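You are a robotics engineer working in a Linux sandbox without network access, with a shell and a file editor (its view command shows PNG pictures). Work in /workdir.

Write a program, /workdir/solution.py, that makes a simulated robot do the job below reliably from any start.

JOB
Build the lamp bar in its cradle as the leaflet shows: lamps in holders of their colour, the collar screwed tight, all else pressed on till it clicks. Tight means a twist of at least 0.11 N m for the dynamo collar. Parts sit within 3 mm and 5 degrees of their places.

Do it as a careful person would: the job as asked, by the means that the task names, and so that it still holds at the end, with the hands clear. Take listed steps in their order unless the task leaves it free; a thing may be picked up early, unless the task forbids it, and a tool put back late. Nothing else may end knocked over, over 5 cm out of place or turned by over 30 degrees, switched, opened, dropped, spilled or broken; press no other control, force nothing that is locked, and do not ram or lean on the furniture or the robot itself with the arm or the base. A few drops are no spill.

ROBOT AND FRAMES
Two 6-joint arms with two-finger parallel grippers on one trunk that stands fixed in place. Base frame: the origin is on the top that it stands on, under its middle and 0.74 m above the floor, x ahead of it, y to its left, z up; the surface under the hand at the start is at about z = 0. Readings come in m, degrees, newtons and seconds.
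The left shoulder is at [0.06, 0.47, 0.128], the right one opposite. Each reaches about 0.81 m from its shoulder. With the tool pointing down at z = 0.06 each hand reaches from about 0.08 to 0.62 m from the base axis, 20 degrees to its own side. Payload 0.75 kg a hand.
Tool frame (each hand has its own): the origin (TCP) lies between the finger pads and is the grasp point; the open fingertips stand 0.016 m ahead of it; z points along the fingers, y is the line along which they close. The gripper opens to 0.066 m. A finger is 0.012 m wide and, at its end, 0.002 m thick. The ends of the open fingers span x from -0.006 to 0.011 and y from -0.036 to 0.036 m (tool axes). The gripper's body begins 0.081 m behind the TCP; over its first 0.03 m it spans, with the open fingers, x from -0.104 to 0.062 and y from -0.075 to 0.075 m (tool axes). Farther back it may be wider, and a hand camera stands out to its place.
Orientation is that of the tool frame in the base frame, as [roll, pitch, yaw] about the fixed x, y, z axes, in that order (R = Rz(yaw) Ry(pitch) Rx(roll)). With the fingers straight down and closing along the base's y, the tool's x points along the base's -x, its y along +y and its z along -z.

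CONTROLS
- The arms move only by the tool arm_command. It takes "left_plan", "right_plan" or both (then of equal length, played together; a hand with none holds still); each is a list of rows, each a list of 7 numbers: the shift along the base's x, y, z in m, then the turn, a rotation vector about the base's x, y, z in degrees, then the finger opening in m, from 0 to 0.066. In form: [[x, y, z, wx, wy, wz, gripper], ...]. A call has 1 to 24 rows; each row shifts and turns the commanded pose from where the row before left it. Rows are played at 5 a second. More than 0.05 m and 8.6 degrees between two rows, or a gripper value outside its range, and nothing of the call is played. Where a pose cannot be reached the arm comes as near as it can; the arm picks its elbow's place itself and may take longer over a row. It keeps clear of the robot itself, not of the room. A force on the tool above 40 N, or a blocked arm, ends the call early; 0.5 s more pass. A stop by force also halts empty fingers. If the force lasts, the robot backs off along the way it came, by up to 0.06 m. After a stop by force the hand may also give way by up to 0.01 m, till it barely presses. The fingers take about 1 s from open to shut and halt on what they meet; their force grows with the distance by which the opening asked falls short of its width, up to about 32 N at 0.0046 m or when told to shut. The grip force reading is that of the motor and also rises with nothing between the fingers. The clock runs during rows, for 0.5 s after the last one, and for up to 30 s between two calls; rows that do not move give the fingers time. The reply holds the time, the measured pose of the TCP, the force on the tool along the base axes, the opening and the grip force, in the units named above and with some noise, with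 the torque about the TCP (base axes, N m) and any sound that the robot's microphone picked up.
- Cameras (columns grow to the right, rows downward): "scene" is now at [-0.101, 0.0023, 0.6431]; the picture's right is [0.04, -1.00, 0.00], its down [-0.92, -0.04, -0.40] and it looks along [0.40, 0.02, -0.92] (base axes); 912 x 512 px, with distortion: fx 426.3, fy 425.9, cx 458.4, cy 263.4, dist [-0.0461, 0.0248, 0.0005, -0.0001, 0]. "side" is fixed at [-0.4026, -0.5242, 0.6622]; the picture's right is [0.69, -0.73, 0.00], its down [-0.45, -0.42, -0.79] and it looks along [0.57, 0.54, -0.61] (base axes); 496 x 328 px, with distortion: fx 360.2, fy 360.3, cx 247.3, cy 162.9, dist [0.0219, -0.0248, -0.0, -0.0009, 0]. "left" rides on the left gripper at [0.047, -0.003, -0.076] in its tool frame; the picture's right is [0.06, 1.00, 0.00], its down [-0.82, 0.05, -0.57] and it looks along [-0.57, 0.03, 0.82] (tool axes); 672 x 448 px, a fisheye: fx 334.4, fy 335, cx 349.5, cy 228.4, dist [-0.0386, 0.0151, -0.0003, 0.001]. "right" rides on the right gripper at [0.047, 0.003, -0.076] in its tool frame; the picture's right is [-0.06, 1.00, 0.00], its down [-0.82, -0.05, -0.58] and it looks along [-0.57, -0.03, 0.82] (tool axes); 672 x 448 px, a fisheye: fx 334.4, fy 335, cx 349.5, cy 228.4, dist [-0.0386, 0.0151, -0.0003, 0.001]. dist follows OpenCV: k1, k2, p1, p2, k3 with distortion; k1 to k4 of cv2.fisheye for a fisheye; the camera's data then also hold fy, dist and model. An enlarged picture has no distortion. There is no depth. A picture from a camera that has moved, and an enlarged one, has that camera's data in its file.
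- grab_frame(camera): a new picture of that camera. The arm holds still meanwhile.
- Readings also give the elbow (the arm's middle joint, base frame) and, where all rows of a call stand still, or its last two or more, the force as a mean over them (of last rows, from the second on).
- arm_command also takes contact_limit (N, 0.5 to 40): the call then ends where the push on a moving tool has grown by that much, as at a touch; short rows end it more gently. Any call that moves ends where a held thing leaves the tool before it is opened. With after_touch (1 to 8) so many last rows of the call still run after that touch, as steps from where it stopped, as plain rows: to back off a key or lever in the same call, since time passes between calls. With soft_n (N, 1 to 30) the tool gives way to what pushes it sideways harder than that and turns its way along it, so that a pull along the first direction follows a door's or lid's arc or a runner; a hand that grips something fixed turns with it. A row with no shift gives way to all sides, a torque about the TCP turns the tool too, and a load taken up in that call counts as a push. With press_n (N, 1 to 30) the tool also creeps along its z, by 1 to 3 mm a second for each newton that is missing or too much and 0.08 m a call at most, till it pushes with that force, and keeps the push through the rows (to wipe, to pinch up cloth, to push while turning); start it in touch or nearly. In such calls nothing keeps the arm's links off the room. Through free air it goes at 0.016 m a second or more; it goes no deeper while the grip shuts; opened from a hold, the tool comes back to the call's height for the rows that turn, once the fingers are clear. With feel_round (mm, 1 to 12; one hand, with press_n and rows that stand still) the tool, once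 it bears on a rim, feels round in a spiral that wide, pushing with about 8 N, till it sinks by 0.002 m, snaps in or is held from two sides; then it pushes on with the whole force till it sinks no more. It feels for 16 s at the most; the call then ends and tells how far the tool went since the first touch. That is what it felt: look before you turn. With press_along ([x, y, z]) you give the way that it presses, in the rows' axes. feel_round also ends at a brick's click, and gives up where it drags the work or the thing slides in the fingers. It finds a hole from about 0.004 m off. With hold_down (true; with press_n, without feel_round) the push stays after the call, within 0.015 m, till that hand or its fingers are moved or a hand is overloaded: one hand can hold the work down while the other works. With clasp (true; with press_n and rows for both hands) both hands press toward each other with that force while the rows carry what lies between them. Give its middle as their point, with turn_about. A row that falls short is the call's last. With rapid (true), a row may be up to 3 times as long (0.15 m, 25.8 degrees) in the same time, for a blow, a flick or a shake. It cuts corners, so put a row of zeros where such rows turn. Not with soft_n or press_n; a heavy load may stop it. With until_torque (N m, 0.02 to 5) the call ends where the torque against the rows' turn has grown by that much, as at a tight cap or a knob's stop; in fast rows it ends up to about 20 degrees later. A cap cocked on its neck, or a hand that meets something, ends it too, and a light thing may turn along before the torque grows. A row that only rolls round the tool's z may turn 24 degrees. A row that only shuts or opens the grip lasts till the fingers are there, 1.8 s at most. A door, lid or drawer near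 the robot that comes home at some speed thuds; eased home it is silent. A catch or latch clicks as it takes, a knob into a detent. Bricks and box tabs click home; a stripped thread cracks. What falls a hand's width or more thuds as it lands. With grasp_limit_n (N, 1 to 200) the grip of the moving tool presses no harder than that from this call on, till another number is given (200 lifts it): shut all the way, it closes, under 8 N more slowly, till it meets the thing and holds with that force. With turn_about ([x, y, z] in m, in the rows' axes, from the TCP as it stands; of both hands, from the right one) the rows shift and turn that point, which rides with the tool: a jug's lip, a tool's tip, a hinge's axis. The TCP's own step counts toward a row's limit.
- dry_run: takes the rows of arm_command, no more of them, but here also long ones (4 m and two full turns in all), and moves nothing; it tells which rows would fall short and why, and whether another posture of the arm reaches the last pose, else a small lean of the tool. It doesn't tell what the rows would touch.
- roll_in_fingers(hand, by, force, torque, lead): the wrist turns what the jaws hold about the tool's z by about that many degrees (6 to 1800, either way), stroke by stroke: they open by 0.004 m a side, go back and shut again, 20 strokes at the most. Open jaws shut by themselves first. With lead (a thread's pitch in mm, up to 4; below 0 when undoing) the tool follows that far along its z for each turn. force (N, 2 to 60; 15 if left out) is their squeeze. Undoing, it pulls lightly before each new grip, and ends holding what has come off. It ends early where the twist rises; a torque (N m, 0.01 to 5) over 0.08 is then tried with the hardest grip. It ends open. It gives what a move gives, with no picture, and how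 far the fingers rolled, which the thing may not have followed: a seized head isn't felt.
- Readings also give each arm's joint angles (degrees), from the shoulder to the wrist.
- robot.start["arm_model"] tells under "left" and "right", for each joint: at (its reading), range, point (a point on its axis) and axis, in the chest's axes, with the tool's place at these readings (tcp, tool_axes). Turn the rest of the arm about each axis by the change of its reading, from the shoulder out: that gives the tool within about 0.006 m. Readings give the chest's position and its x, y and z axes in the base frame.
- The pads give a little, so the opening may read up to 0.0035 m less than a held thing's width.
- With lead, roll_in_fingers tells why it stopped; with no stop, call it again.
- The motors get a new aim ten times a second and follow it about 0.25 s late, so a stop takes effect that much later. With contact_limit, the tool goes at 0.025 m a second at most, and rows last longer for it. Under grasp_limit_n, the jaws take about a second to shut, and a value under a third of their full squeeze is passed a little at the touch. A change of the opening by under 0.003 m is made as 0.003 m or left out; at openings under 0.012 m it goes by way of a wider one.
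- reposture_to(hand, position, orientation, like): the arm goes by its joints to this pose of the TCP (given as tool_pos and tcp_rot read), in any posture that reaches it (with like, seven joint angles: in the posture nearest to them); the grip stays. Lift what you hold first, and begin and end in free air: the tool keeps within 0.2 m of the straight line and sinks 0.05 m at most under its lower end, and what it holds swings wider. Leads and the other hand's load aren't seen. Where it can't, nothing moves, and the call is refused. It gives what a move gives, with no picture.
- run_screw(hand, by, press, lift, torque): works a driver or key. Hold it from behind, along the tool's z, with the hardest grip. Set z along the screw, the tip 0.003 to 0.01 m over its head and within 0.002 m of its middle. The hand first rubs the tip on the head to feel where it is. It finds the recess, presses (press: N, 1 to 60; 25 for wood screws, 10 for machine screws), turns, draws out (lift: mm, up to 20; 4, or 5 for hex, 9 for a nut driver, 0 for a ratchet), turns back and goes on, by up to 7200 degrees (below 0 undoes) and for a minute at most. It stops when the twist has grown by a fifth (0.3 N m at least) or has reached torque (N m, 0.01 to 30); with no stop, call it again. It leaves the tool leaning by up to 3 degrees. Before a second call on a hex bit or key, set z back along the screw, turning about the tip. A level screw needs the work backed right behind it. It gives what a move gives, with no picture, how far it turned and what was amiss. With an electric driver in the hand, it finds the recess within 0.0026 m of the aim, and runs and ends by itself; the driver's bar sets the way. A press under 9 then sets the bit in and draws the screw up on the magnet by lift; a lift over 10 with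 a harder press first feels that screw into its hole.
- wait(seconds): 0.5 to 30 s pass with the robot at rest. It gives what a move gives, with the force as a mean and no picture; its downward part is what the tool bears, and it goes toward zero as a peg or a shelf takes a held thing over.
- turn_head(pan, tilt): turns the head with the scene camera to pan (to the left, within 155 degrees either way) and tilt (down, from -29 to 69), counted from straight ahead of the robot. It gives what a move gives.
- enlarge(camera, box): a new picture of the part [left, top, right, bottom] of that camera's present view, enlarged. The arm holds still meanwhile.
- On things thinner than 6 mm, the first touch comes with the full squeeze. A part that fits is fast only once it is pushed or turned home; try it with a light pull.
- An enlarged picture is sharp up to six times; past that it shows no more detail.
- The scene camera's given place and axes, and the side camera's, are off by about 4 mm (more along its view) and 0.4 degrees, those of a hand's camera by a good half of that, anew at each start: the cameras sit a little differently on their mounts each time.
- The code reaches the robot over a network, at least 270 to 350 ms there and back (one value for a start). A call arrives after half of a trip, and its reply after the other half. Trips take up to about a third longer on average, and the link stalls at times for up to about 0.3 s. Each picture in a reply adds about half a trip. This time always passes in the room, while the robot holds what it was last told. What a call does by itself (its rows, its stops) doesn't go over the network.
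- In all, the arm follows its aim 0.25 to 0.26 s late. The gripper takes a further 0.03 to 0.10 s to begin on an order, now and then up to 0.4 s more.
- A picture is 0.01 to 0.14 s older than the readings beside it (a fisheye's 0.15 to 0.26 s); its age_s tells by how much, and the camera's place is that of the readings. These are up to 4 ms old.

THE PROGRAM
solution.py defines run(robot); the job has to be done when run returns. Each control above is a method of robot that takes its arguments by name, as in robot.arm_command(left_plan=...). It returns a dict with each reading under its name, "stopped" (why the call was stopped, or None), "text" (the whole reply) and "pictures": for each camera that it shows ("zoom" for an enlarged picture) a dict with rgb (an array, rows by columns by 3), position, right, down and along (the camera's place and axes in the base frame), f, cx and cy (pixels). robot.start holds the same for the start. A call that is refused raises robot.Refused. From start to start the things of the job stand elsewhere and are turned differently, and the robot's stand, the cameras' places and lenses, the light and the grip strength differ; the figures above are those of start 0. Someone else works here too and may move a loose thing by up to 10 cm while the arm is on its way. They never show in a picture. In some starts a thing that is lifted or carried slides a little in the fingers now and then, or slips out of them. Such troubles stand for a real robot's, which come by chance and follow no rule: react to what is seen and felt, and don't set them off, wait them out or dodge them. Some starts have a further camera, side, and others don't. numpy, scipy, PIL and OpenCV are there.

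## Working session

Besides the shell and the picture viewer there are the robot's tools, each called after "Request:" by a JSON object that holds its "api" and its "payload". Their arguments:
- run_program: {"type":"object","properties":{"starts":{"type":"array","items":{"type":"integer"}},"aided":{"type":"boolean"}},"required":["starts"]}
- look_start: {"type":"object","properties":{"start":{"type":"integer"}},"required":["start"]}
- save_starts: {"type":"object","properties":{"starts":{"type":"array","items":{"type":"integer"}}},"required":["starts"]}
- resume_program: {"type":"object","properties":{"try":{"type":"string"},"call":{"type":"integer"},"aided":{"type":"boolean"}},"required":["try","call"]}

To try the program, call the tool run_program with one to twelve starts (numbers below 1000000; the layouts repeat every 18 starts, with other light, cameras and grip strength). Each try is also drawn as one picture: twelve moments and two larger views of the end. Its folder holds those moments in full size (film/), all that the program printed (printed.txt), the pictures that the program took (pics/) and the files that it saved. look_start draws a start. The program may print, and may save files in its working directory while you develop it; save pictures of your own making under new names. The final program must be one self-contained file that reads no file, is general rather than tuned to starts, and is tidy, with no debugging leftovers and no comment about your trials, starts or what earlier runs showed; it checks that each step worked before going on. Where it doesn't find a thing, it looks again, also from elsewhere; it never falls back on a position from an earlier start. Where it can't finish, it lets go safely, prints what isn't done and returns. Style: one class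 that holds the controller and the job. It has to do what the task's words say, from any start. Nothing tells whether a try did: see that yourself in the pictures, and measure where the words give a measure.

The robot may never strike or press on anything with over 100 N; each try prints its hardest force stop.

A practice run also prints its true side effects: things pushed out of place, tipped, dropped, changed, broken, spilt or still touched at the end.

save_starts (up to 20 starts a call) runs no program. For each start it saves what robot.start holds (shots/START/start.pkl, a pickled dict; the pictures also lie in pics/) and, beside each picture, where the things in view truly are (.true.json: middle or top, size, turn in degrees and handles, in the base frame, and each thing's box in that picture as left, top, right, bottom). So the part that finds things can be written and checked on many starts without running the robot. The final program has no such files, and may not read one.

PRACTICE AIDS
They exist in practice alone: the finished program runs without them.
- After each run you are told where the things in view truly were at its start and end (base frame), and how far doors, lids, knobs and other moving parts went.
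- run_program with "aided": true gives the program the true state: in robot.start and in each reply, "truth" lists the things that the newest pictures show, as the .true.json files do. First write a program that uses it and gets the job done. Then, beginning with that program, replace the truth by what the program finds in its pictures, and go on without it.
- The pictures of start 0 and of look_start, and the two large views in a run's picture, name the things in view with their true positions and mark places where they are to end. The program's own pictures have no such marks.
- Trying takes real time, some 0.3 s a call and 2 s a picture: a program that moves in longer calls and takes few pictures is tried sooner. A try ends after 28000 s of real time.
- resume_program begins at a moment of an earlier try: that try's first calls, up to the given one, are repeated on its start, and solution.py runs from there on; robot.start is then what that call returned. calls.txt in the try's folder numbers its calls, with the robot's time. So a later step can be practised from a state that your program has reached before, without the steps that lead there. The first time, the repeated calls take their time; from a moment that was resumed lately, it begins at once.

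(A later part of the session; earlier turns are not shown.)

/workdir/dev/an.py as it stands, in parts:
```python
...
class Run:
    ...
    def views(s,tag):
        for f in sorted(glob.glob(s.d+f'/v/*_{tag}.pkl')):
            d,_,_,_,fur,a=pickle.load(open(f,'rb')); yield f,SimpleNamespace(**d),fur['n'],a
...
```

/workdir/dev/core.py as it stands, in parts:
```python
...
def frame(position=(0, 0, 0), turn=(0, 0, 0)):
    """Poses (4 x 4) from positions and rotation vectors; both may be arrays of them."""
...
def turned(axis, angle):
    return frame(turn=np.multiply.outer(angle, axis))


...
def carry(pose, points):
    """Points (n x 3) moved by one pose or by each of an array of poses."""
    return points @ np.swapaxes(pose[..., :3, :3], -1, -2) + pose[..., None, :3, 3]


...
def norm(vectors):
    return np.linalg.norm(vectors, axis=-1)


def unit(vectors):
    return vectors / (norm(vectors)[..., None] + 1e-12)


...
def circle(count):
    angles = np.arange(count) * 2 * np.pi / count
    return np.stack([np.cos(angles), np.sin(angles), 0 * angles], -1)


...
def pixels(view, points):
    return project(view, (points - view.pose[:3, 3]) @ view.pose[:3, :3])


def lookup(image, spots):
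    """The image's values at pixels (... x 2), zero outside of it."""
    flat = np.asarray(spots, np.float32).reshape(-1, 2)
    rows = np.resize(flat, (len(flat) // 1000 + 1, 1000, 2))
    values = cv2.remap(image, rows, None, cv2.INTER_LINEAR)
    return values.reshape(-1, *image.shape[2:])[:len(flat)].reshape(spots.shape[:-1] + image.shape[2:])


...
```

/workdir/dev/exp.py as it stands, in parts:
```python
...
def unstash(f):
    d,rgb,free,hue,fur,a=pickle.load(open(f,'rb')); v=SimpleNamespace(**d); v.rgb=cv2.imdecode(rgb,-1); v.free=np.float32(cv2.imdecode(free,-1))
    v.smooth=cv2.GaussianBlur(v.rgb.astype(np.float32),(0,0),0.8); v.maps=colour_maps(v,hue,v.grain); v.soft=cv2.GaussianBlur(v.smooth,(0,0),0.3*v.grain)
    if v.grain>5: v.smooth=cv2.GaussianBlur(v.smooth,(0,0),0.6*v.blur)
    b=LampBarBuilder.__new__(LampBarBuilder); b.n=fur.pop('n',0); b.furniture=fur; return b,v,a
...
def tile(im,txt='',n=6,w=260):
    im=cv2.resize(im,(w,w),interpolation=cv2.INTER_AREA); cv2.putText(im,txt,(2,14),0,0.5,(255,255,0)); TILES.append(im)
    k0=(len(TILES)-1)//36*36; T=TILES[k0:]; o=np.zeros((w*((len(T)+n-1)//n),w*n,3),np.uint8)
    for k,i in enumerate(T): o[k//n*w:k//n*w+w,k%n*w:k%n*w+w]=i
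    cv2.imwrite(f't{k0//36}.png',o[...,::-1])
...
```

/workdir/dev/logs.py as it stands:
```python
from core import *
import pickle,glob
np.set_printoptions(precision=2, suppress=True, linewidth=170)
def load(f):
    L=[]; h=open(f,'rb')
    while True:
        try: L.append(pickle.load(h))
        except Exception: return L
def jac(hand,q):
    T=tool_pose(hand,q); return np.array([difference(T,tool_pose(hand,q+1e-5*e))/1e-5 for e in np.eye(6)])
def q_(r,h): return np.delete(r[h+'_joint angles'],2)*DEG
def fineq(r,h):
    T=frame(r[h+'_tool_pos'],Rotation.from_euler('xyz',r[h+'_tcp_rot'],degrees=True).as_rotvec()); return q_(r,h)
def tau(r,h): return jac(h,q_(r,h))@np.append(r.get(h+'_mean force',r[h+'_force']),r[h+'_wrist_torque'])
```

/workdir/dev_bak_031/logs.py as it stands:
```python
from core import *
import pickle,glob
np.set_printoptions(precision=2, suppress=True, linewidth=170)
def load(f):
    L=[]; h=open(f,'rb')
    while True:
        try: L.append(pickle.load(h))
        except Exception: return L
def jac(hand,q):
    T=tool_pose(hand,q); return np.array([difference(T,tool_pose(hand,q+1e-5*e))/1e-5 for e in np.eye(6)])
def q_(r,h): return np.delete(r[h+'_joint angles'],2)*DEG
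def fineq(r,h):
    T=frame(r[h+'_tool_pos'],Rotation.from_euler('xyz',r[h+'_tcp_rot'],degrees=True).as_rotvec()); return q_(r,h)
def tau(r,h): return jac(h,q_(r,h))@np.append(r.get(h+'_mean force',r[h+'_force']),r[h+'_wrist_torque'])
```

View /tmp/p.png

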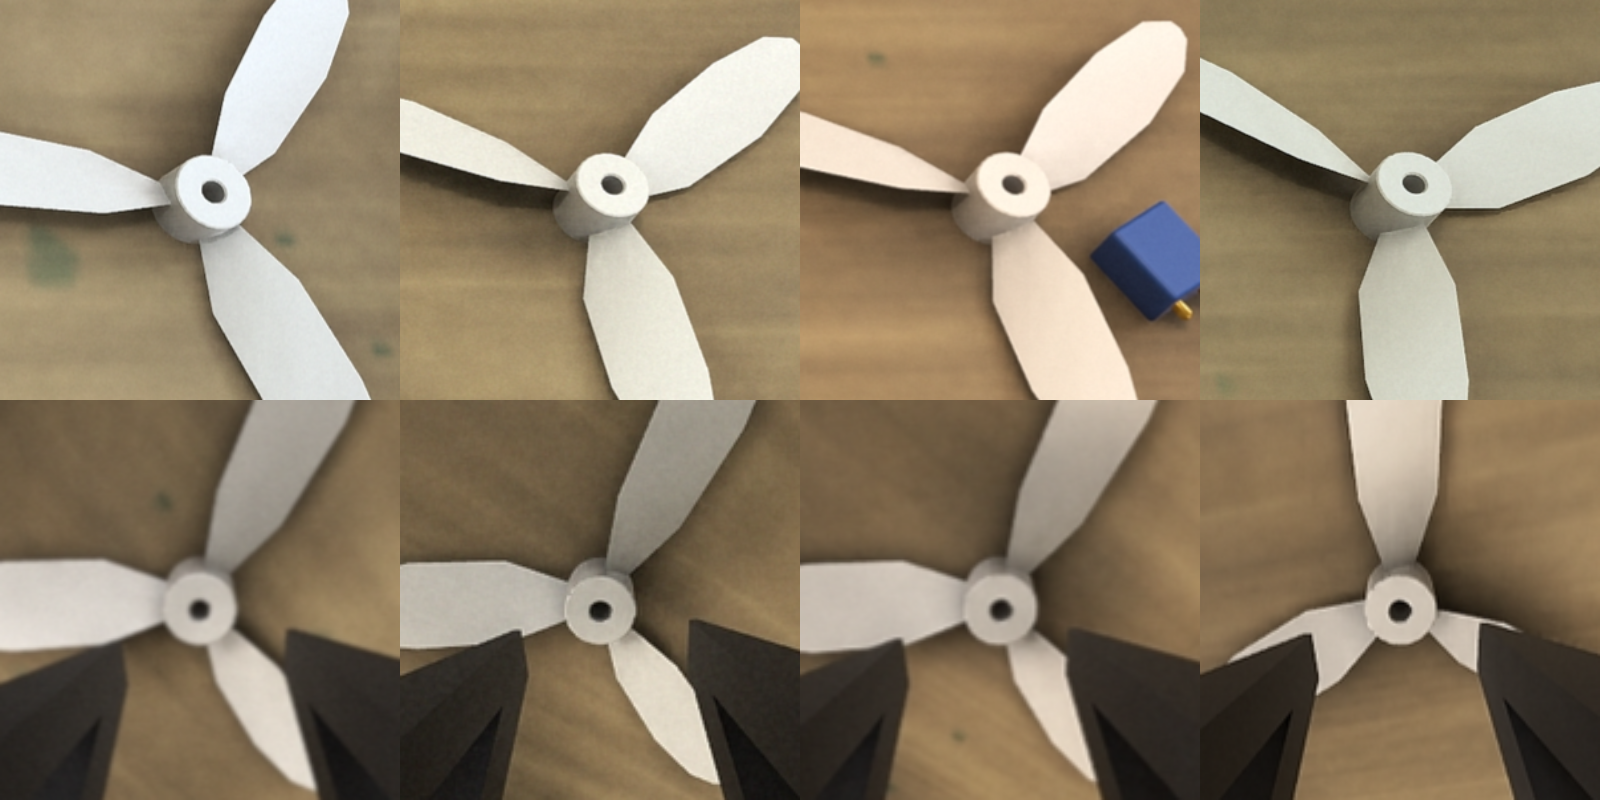

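```bash
cd /workdir/dev; cat > t23.py <<'E'
from an import *
V=[]
for d in ['032_start0','032_start3','032_start4','032_start5']:
  R=Run(d)
  for tag in ['found','sight']:
    for f,v,n,a in R.views(tag):
      if a[0]=='propeller' and a[3]>1.1:
        b,v,a=unstash(f); V.append((v,a[1])); break
# stations: r, half chord, twist deg, y0 ; z0
x0=np.array([[7,4,30],[24,10,25],[45,11,18],[62,8,14],[72,4,12],[75,1.5,12]],float)
def poly(p):
    S=p[:18].reshape(6,3); z0=p[18]
    e=np.stack([S[:,0],S[:,1]*np.cos(S[:,2]*DEG),S[:,1]*np.sin(S[:,2]*DEG)],-1)
    return np.vstack([e,(e*[1,-1,-1])[::-1]])+[0,0,z0]
def pts(p):
    P=poly(p); s=np.linspace(0.06,0.94,9)[:,None,None]
    Q=(P[:-1]+s*(P[1:]-P[:-1])).reshape(-1,3)*MM; T=np.tile(unit(P[1:]-P[:-1]),(9,1))
    Q=np.vstack([carry(turned(EZ,h*DEG),Q) for h in (60,180,300)]); T=np.vstack([carry(turned(EZ,h*DEG),T) for h in (60,180,300)])
    ring=circle(24)
    return np.vstack([Q,ring*p[19]*MM+EZ*.016]),np.vstack([T,np.cross(EZ,ring)])
best=None
for sign in (1,-1):
  p=np.append((x0*[1,1,sign]).ravel(),[8,8.8]); p=np.append(p,np.zeros(4*len(V))); p0=p.copy()
  def pose(p,i): s=p[20+4*i:24+4*i]; return V[i][1]@frame(s[:3]*MM,s[3]*DEG*EZ)
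  for reach in (3,2.5,2,1.5,1,1,0.8):
    obs=[]
    for i,(v,_) in enumerate(V):
        Q,T=pts(p); W=carry(pose(p,i),Q); u=pixels(v,W); al=pixels(v,carry(pose(p,i),Q+1e-4*T))-u; ac=unit(al[:,::-1]*[1,-1])
        off=np.linspace(-reach,reach,31)*v.grain; line=u[:,None]+ac[:,None]*off[:,None]
        e=norm(lookup(v.smooth,line+ac[:,None])-lookup(v.smooth,line-ac[:,None])); k=e.argmax(1)
        ok=(lookup(v.free,line).min(1)>.99)&(e.max(1)>10)&(k>0)&(k<30)&((norm(Q[:,:2])>.011)|(Q[:,2]>.0159))
        obs.append((ok,u+ac*off[k][:,None],ac))
    def res(p):
        Q,_=pts(p)
        return np.concatenate([(dot(pixels(v,carry(pose(p,i),Q))-u,ac)/v.grain)[ok] for i,((v,_),(ok,u,ac)) in enumerate(zip(V,obs))]+[(p-p0)*np.r_[np.tile([.03,.03,.003],6),.05,.1,np.tile([.05,.05,.5,.02],len(V))]])
    r=least_squares(res,p,loss='cauchy',f_scale=.25*reach); p=r.x
  print(sign,r.cost,len(r.fun),np.median(abs(r.fun))); print(p[:18].reshape(6,3),p[18:20]); print(p[20:].reshape(-1,4))
  if best is None or np.median(abs(r.fun))<best[0]: best=(np.median(abs(r.fun)),p)
p=best[1]; print(poly(p)[:6]); ims=[]
for i,(v,_) in enumerate(V):
    im=cv2.resize(v.rgb,None,fx=2,fy=2)
    for h in (60,180,300):
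        u=pixels(v,carry(pose(p,i)@turned(EZ,h*DEG),poly(p)*MM))*2+.5
        for a in u: cv2.circle(im,tuple(int(x*16) for x in a),24,(255,0,255),-1,cv2.LINE_AA,4)
    u=pixels(v,pose(p,i)[:3,3]+8*MM*EZ)*2; r=int(v.grain*2*80); ims.append(cv2.resize(cv2.getRectSubPix(im,(2*r,2*r),tuple(map(float,u))),(520,520),interpolation=cv2.INTER_AREA))
cv2.imwrite('/tmp/p.png',np.hstack([ims[0],ims[2],ims[3]])[...,::-1])
E
OMP_NUM_THREADS=1 timeout 500 python t23.py
```

```text
1 21.65197046780915 1727 0.1189087108375754
[[ 7.67 -3.14 63.59]
 [23.64 11.35 27.45]
 [49.86 11.8  18.34]
 [63.95  8.79 14.92]
 [68.22  8.12 15.26]
 [75.3   3.22 24.24]] [8.47 8.97]
[[ 0.04 -0.8  -1.57 -1.23]
 [-0.2  -0.13  0.85  1.52]
 [ 0.1  -0.02 -0.04 -1.21]
 [-0.28 -0.11  0.83 -1.11]
 [-0.22  0.51  0.67 -0.56]
 [-0.24 -0.18  1.13 -0.41]
 [ 0.24 -0.03 -0.2  -0.57]
 [-0.16  0.11  0.5  -0.41]]
-1 16.80404623926073 1660 0.10720856352650603
[[ 23.47   4.79 -33.34]
 [ 26.09  11.41  25.77]
 [ 50.01  11.94  18.15]
 [ 67.84   8.22  14.38]
 [ 69.02   7.6   14.98]
 [ 75.38   3.11  17.73]] [8.49 8.98]
[[ 0.06 -0.81 -1.55 -1.04]
 [-0.16 -0.14  0.73  1.65]
 [ 0.11 -0.03 -0.1  -1.07]
 [-0.22 -0.08  0.72 -0.94]
 [-0.33  0.69  0.91 -0.39]
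 [-0.2  -0.15  0.99 -0.23]
 [ 0.14  0.03 -0.09 -0.38]
 [-0.1   0.01  0.44 -0.42]]
[[23.47  4.    5.86]
 [26.09 10.27 13.45]
 [50.01 11.34 12.21]
 [67.84  7.96 10.53]
 [69.02  7.34 10.46]
 [75.38  2.96  9.44]]
```

View /tmp/p.png

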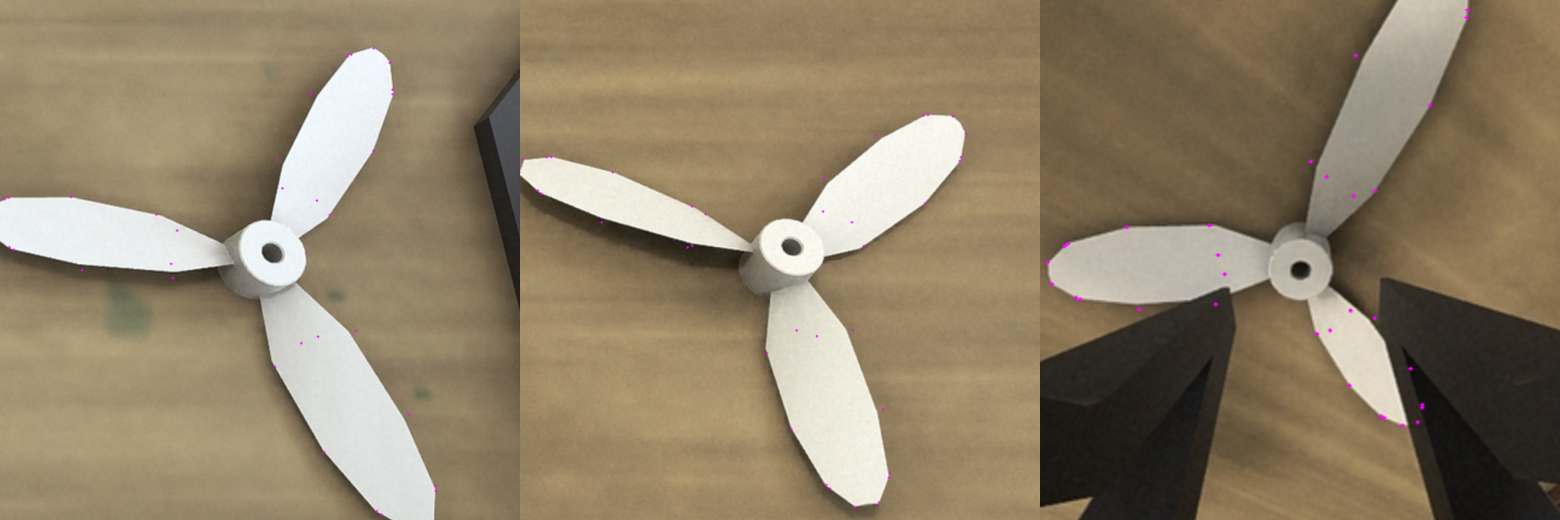

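```bash
cd /workdir/dev; python - <<'E'
s=open('t23.py').read()
s=s.replace("""    S=p[:18].reshape(6,3); z0=p[18]
    e=np.stack([S[:,0],S[:,1]*np.cos(S[:,2]*DEG),S[:,1]*np.sin(S[:,2]*DEG)],-1)
    return np.vstack([e,(e*[1,-1,-1])[::-1]])+[0,0,z0]""","""    S=p[:25].reshape(5,5)
    return np.vstack([S[:,:3],S[::-1,[0,3,4]]])""")
s=s.replace("x0=np.array([[7,4,30],[24,10,25],[45,11,18],[62,8,14],[72,4,12],[75,1.5,12]],float)","x0=np.array([[8,3.5,11,-3.5,5.5],[25,10,13,-9,4],[49,11,12,-10,5],[68,8,10.5,-7,6.5],[75.3,3,9.4,-3,7.5]],float)")
s=s.replace("p[19]","p[25]").replace("for sign in (1,-1):","for sign in (1,):").replace("p=np.append((x0*[1,1,sign]).ravel(),[8,8.8])","p=np.append(x0.ravel(),[8.9])").replace("p[20+4*i:24+4*i]","p[26+4*i:30+4*i]")
s=s.replace("np.tile([.03,.03,.003],6),.05,.1,","[9],np.full(24,.03),.1,").replace("print(p[:18].reshape(6,3),p[18:20]); print(p[20:].reshape(-1,4))","print(p[:25].reshape(5,5),p[25]); print(p[26:].reshape(-1,4))").replace("print(poly(p)[:6]);","").replace("(3,2.5,2,1.5,1,1,0.8)","(2.5,2.5,2,2,1.5,1,1,0.8)")
open('t23.py','w').write(s)
E
OMP_NUM_THREADS=1 timeout 500 python t23.py
```

```text
1 11.739150276586708 1827 0.07731736818073263
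[[ 8.    3.63 11.96 -3.62  4.78]
 [25.12  9.64 13.31 -9.07  3.37]
 [50.21 11.99 11.88 -9.07  4.75]
 [68.21 10.75 10.3  -5.02  6.21]
 [75.28  6.48  9.45  0.52  7.85]] 8.969948113469833
[[ 0.05 -0.85 -1.64 -3.63]
 [-0.14 -0.12  0.7  -0.95]
 [ 0.12 -0.04 -0.08 -3.64]
 [-0.21 -0.08  0.69 -3.57]
 [-0.47  0.88  1.27 -2.96]
 [-0.18 -0.14  1.01 -2.85]
 [ 0.15  0.02 -0.08 -2.98]
 [-0.13  0.1   0.35 -2.9 ]]
```

View /tmp/p.png

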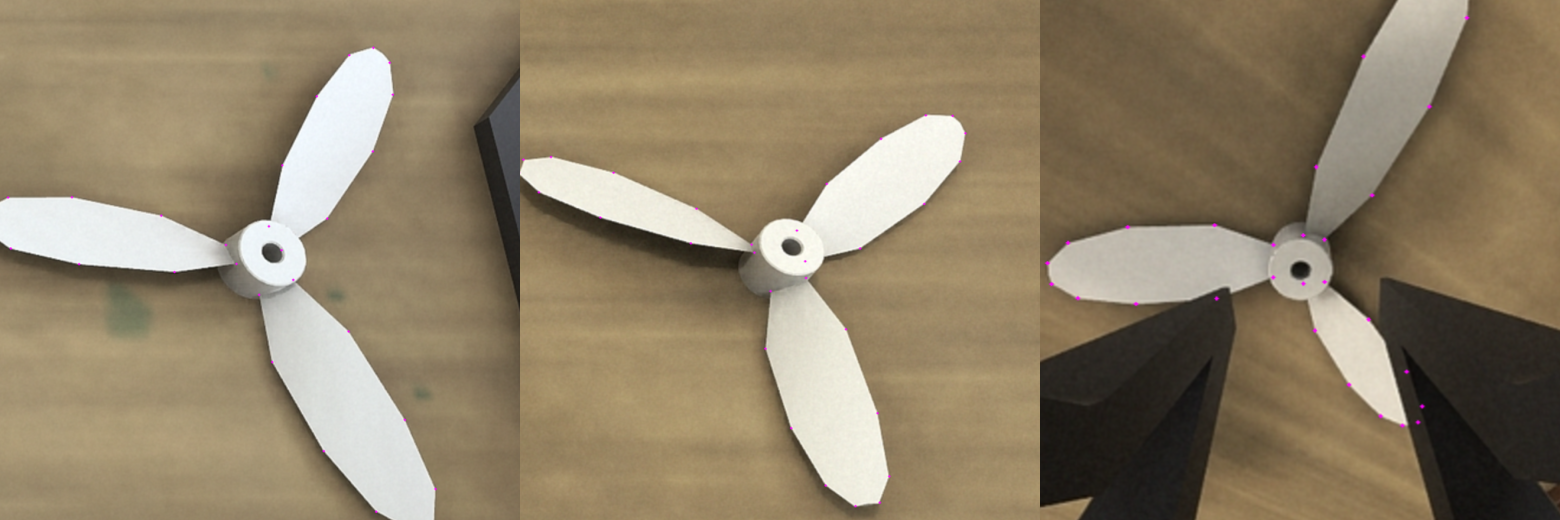

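```bash
cd /workdir/runs
awk '/CHECKPOINT s09/,/CHECKPOINT s10/' 032_start0/trace.txt | cut -c1-150 | head -16; echo; awk '/CHECKPOINT s00/,/ try /' 032_start4/trace.txt | cut -c1-150 | grep -v -E "lower|seat "; cd ../dev; python - <<'E'
from an import *
R=Run('032_start0')
for n,e in R.L.items():
    r=e[3]
    if 'clock' in r and (985<r['clock']<1030 or r['clock']>1594):
        h='right' if 'right_plan' in e[2] else 'left'
        print(n,e[1],r['clock'],len(e[2].get(h+'_plan',[])),h,r[h+'_joint angles'], (e[5][0][h]/DEG).round(0),r[h+'_force'],e[4][:100])
    elif n>732: print(n,e[1],e[2])
E
```

```text
CHECKPOINT s09 389
  cpu 133
  980 == lens [260.9 388.2  12.2] left 0.766 lean 52 cam side 16  False
  #73 sight left lens [ 0.7  0.9  0.3  0.1  0.  -0.2] 1.34
  990 lower 12.0 [-1.5  0.8 -0.8] [-0.3 -0.8  2.3]
  991 lower 12.0 [0.3 0.5 0.1] [0.2 0.  0.9]
  992 down [-1.4  0.3 -1.3] [ 0.1 -2.1  1.8]
  994 shut 23.3 [-1.3 -0.3 -1.3]
  996 bring 0.315 [ 69.2  -2.5 151.9 -10.2 -20.8   7.3]
lens: the arm does not get there
  1017 lower 6.0 [-0.6  0.4 -1. ] [ 0.6 -1.   2.7]
  1018 bear 1 15.737 [ 0.5  0.1 -1.   0.1  0.  -0.1] [ 0.6 -1.2  2.1] 23.3 
  1019 bear 1 11.879 [-0.1 -0.2  0.1 -0.1  0.1 -0.2] [ 0.5 -0.3  5.3] 23.3 
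  1020 bear 1 11.919 [-0.2 -0.4  1.6 -0.2  0.1 -0.1] [0.8 0.2 5.8] 23.3 
  #74 inseat scene lens [ 0.7 -0.9  9.4 -7.4  1.6 -0. ] 0.37
  #75 found scene lens [0. 0. 0. 0. 0. 0.] 1.41 [49.6  83.11 12.17]

CHECKPOINT s00 61
  cpu 49
  152 == dynamo [218.5 -21.3  12.4] left 3.28 lean 120 cam top 9  [-11.8 187.1  12. ]
  #18 sight left dynamo [ 0.6  0.1  1.7 -9.2 14.5 -1.9] 1.42
  181 down [ 0.7 -0.2  1. ] [ 0.8 -1.8  2. ]
  184 shut 22.8 [0.7 1.2 0.2]
dynamo: no clear way for the arm
  206 bear 1 15.15 [-0.5  0.6 -0.5 -0.1  0.1 -0.2] [-0.2 -0.3  3.2] 22.8 
  208 bear 1 13.706 [-0.4  0.8  2.6  0.2 -0.1 -0.1] [-0.2  4.2 11.6] 22.8 
  #20 found scene dynamo [0. 0. 0. 0. 0. 0.] 1.32 [-13.03 186.84  12.16]
  #21 found scene lens [0. 0. 0. 0. 0. 0.] 1.04 [154.37  94.46  31.65]
  #22 found scene lens [0. 0. 0. 0. 0. 0.] 0.74 [153.96 -45.6   36.1 ]
  219 == dynamo [-13.  186.8  12.2] left 1.041 lean 45 cam side 16  False
  #23 sight left dynamo [ 0.5  0.6  0.3 18.  19.  -0.2] 1.39
  244 down [0.6 0.4 0.1] [ 0.  -0.5  2.6]
  246 shut 22.9 [1.  0.5 0.3]
  #24 pins scene dynamo [  0.    0.    0.  -15.4 -22.   12.2] -29.5 0.98
  251 bring 0.525 [  58.6   33.8   85.7   40.9   82.1 -125.1]
  #27 hold left dynamo [-2.  -0.7  0.6 -0.3  0.   0. ] [-0.05  0.21  0.  ]
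  259 try 0 0 [-1.  -0.3 -0. ]
390 arm_command 986.6 19 left [48.2, 5.3, 0.0, 128.1, -23.0, 78.8, -27.8] [ 48.   6. 129. -23.  79. -28.] [0.4, -0.6, 2.2] left joints allow a turn about the tool's z of: [140.0, -200.0]
392 arm_command 989.7 2 left [48.1, 9.0, 0.0, 129.6, -23.8, 74.5, -26.6] [ 48.   9. 130. -24.  75. -26.] [-0.3, -0.8, 2.3] left joints allow a turn about the tool's z of: [140.0, -200.0]
393 arm_command 990.7 1 left [48.1, 9.5, 0.0, 129.7, -23.4, 74.4, -26.4] [ 48.   9. 130. -23.  74. -26.] [0.2, 0.0, 0.9] left joints allow a turn about the tool's z of: [150.0, -200.0]
394 arm_command 992.0 2 left [47.9, 11.5, 0.0, 129.8, -24.0, 72.6, -25.3] [ 48.  11. 130. -24.  72. -25.] [0.1, -2.1, 1.8] left joints allow a turn about the tool's z of: [150.0, -200.0]
395 arm_command 993.0 1 left [47.9, 11.6, 0.0, 129.8, -23.9, 72.8, -25.3] [ 48.  11. 129. -24.  73. -25.] [-1.5, 0.3, -1.0] left joints allow a turn about the tool's z of: [150.0, -200.0]
396 arm_command 994.4 1 left [47.9, 11.6, 0.0, 129.8, -24.1, 72.8, -25.3] [ 48.  11. 129. -24.  73. -25.] [0.3, 0.2, 0.1] left joints allow a turn about the tool's z of: [150.0, -200.0]
397 arm_command 995.9 3 left [47.9, 6.4, 0.0, 127.8, -23.2, 79.4, -28.2] [ 48.   5. 127. -23.  79. -29.] [-0.6, 0.0, -3.4] left joints allow a turn about the tool's z of: [140.0, -200.0]
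398 arm_command 1001.0 24 left [68.2, -18.4, 0.0, 144.8, -85.5, 1.2, 80.6] [ 69. -12. 149. -23. -10.  21.] [2.1, -4.5, 1.1] left hand out of reach, approached as far as the arm can: row 19 (row 19: the arm can't take that po
399 arm_command 1002.5 7 left [68.2, -17.9, 0.0, 144.8, -88.3, 1.5, 83.3] [ 69. -12. 149. -23. -10.  21.] [1.5, -0.3, 0.1] left hand out of reach, approached as far as the arm can: row 3 (row 3: the arm can't take that pose
400 arm_command 1003.6 9 left [68.4, -17.4, 0.0, 145.0, -91.0, 1.0, 86.1] [ 69. -12. 149. -23. -10.  21.] [2.4, 0.5, -0.3] left hand out of reach, approached as far as the arm can: row 1 (row 1: the arm can't take that pose
401 arm_command 1004.7 9 left [68.5, -17.1, 0.0, 145.2, -91.6, 0.7, 86.7] [ 69. -12. 149. -23. -10.  21.] [1.6, 0.2, 1.1] left hand out of reach, approached as far as the arm can: row 1 (row 1: the arm can't take that pose
402 arm_command 1005.8 1 left [68.5, -17.2, 0.0, 145.2, -91.0, 0.7, 86.7] [ 68. -18. 145. -92.   1.  87.] [1.9, -2.7, 0.6] left joints allow a turn about the tool's z of: [340.0, -150.0]
403 arm_command 1009.8 16 left [69.6, -22.6, 0.0, 141.7, -5.7, 9.2, 2.6] [ 70. -23. 140.  -4.   9.   0.] [-0.2, -0.5, -4.7] left joints allow a turn about the tool's z of: [180.0, -180.0]
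404 arm_command 1015.2 22 left [75.5, -1.4, 0.0, 137.1, 61.4, 29.6, 86.0] [ 76.  -1. 137.  63.  29.  85.] [-0.6, 4.6, 0.0] left joints allow a turn about the tool's z of: [260.0, -90.0]
405 arm_command 1016.9 4 left [75.5, 3.7, 0.0, 138.9, 73.1, 26.9, 72.7] [ 76.   3. 139.  74.  27.  71.] [0.6, -1.0, 2.7] left joints allow a turn about the tool's z of: [240.0, -100.0]
406 arm_command 1018.1 2 left [75.5, 4.5, 0.0, 139.3, 75.6, 26.6, 70.0] [ 76.   4. 139.  76.  26.  70.] [0.6, -1.2, 2.1] left joints allow a turn about the tool's z of: [240.0, -100.0]
407 arm_command 1019.3 2 left [75.5, 5.4, 0.0, 139.4, 77.9, 26.5, 67.2] [ 76.   5. 140.  78.  26.  67.] [0.5, -0.3, 5.3] left joints allow a turn about the tool's z of: [240.0, -110.0]
408 arm_command 1020.4 1 left [75.5, 5.4, 0.0, 139.5, 78.5, 26.4, 66.8] [ 76.   5. 140.  79.  26.  66.] [0.8, 0.2, 5.8] left joints allow a turn about the tool's z of: [240.0, -110.0]
409 arm_command 1021.5 1 left [75.6, 5.4, 0.0, 139.5, 78.2, 26.4, 67.2] [ 76.   5. 139.  78.  26.  67.] [-0.5, 0.0, 0.0] left joints allow a turn about the tool's z of: [240.0, -110.0]
410 arm_command 1022.7 1 left [75.6, 5.4, 0.0, 139.4, 78.7, 26.4, 66.3] [ 76.   5. 139.  78.  26.  67.] [-0.3, -0.5, -1.5] left joints allow a turn about the tool's z of: [240.0, -110.0]
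411 arm_command 1024.4 4 left [75.7, -0.9, 0.0, 137.4, 63.8, 29.3, 82.7] [ 76.  -2. 137.  64.  29.  83.] [0.3, 1.1, -2.8] left joints allow a turn about the tool's z of: [260.0, -90.0]
412 arm_command 1028.7 17 left [5.0, -14.3, 0.0, 94.5, -0.1, 90.0, 0.2] [  5. -16.  94.  -0.  90.  -0.] [0.4, -0.6, -2.3] left joints allow a turn about the tool's z of: [170.0, -170.0]
732 arm_command 1594.7 3 right [74.6, 27.9, 0.0, 68.1, 7.7, 77.5, -77.6] [ 75.  26.  67.   8.  78. -77.] [0.9, 0.6, -3.0] right joints allow a turn about the tool's z of: [250.0, -90.0]
733 arm_command 1609.5 24 right [30.6, 5.4, 0.0, 87.2, 7.2, 83.6, 28.8] [62. 34. 73. 17. 76. 65.] [-5.4, -2.7, -2.0] right joints allow a turn about the tool's z of: [140.0, -200.0]
734 arm_command 1612.3 10 right [63.1, 34.8, 0.0, 72.9, 16.9, 76.2, 65.7] [62. 34. 73. 17. 76. 65.] [-3.2, -5.6, -0.4] right joints allow a turn about the tool's z of: [110.0, -240.0]
735 enlarge {'camera': 'right', 'box': [277, 133, 409, 221]}
736 arm_command 1615.3 1 right [62.9, 34.9, 0.0, 72.8, 16.9, 76.5, 65.7] [63. 34. 72. 17. 76. 66.] [-0.1, -1.0, -1.0] right joints allow a turn about the tool's z of: [110.0, -240.0]
737 arm_command 1616.8 3 right [62.8, 32.7, 0.0, 69.7, 16.4, 81.9, 67.0] [63. 31. 68. 16. 82. 67.] [0.3, 1.4, -3.1] right joints allow a turn about the tool's z of: [100.0, -240.0]
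738 arm_command 1620.6 15 right [4.1, -13.8, 0.0, 93.7, 0.2, 90.5, -0.4] [  5. -16.  95.  -0.  90.  -0.] [4.3, 0.9, 2.5] right joints allow a turn about the tool's z of: [170.0, -170.0]
739 grab_frame {'camera': 'scene'}
740 enlarge {'camera': 'scene', 'box': [237, 237, 447, 354]}
741 enlarge {'camera': 'scene', 'box': [403, 235, 619, 356]}
742 enlarge {'camera': 'scene', 'box': [254, 174, 448, 283]}
743 enlarge {'camera': 'scene', 'box': [408, 173, 607, 285]}
744 enlarge {'camera': 'scene', 'box': [359, 223, 511, 308]}
745 grab_frame {'camera': 'scene'}
746 grab_frame {'camera': 'scene'}
747 grab_frame {'camera': 'scene'}
```

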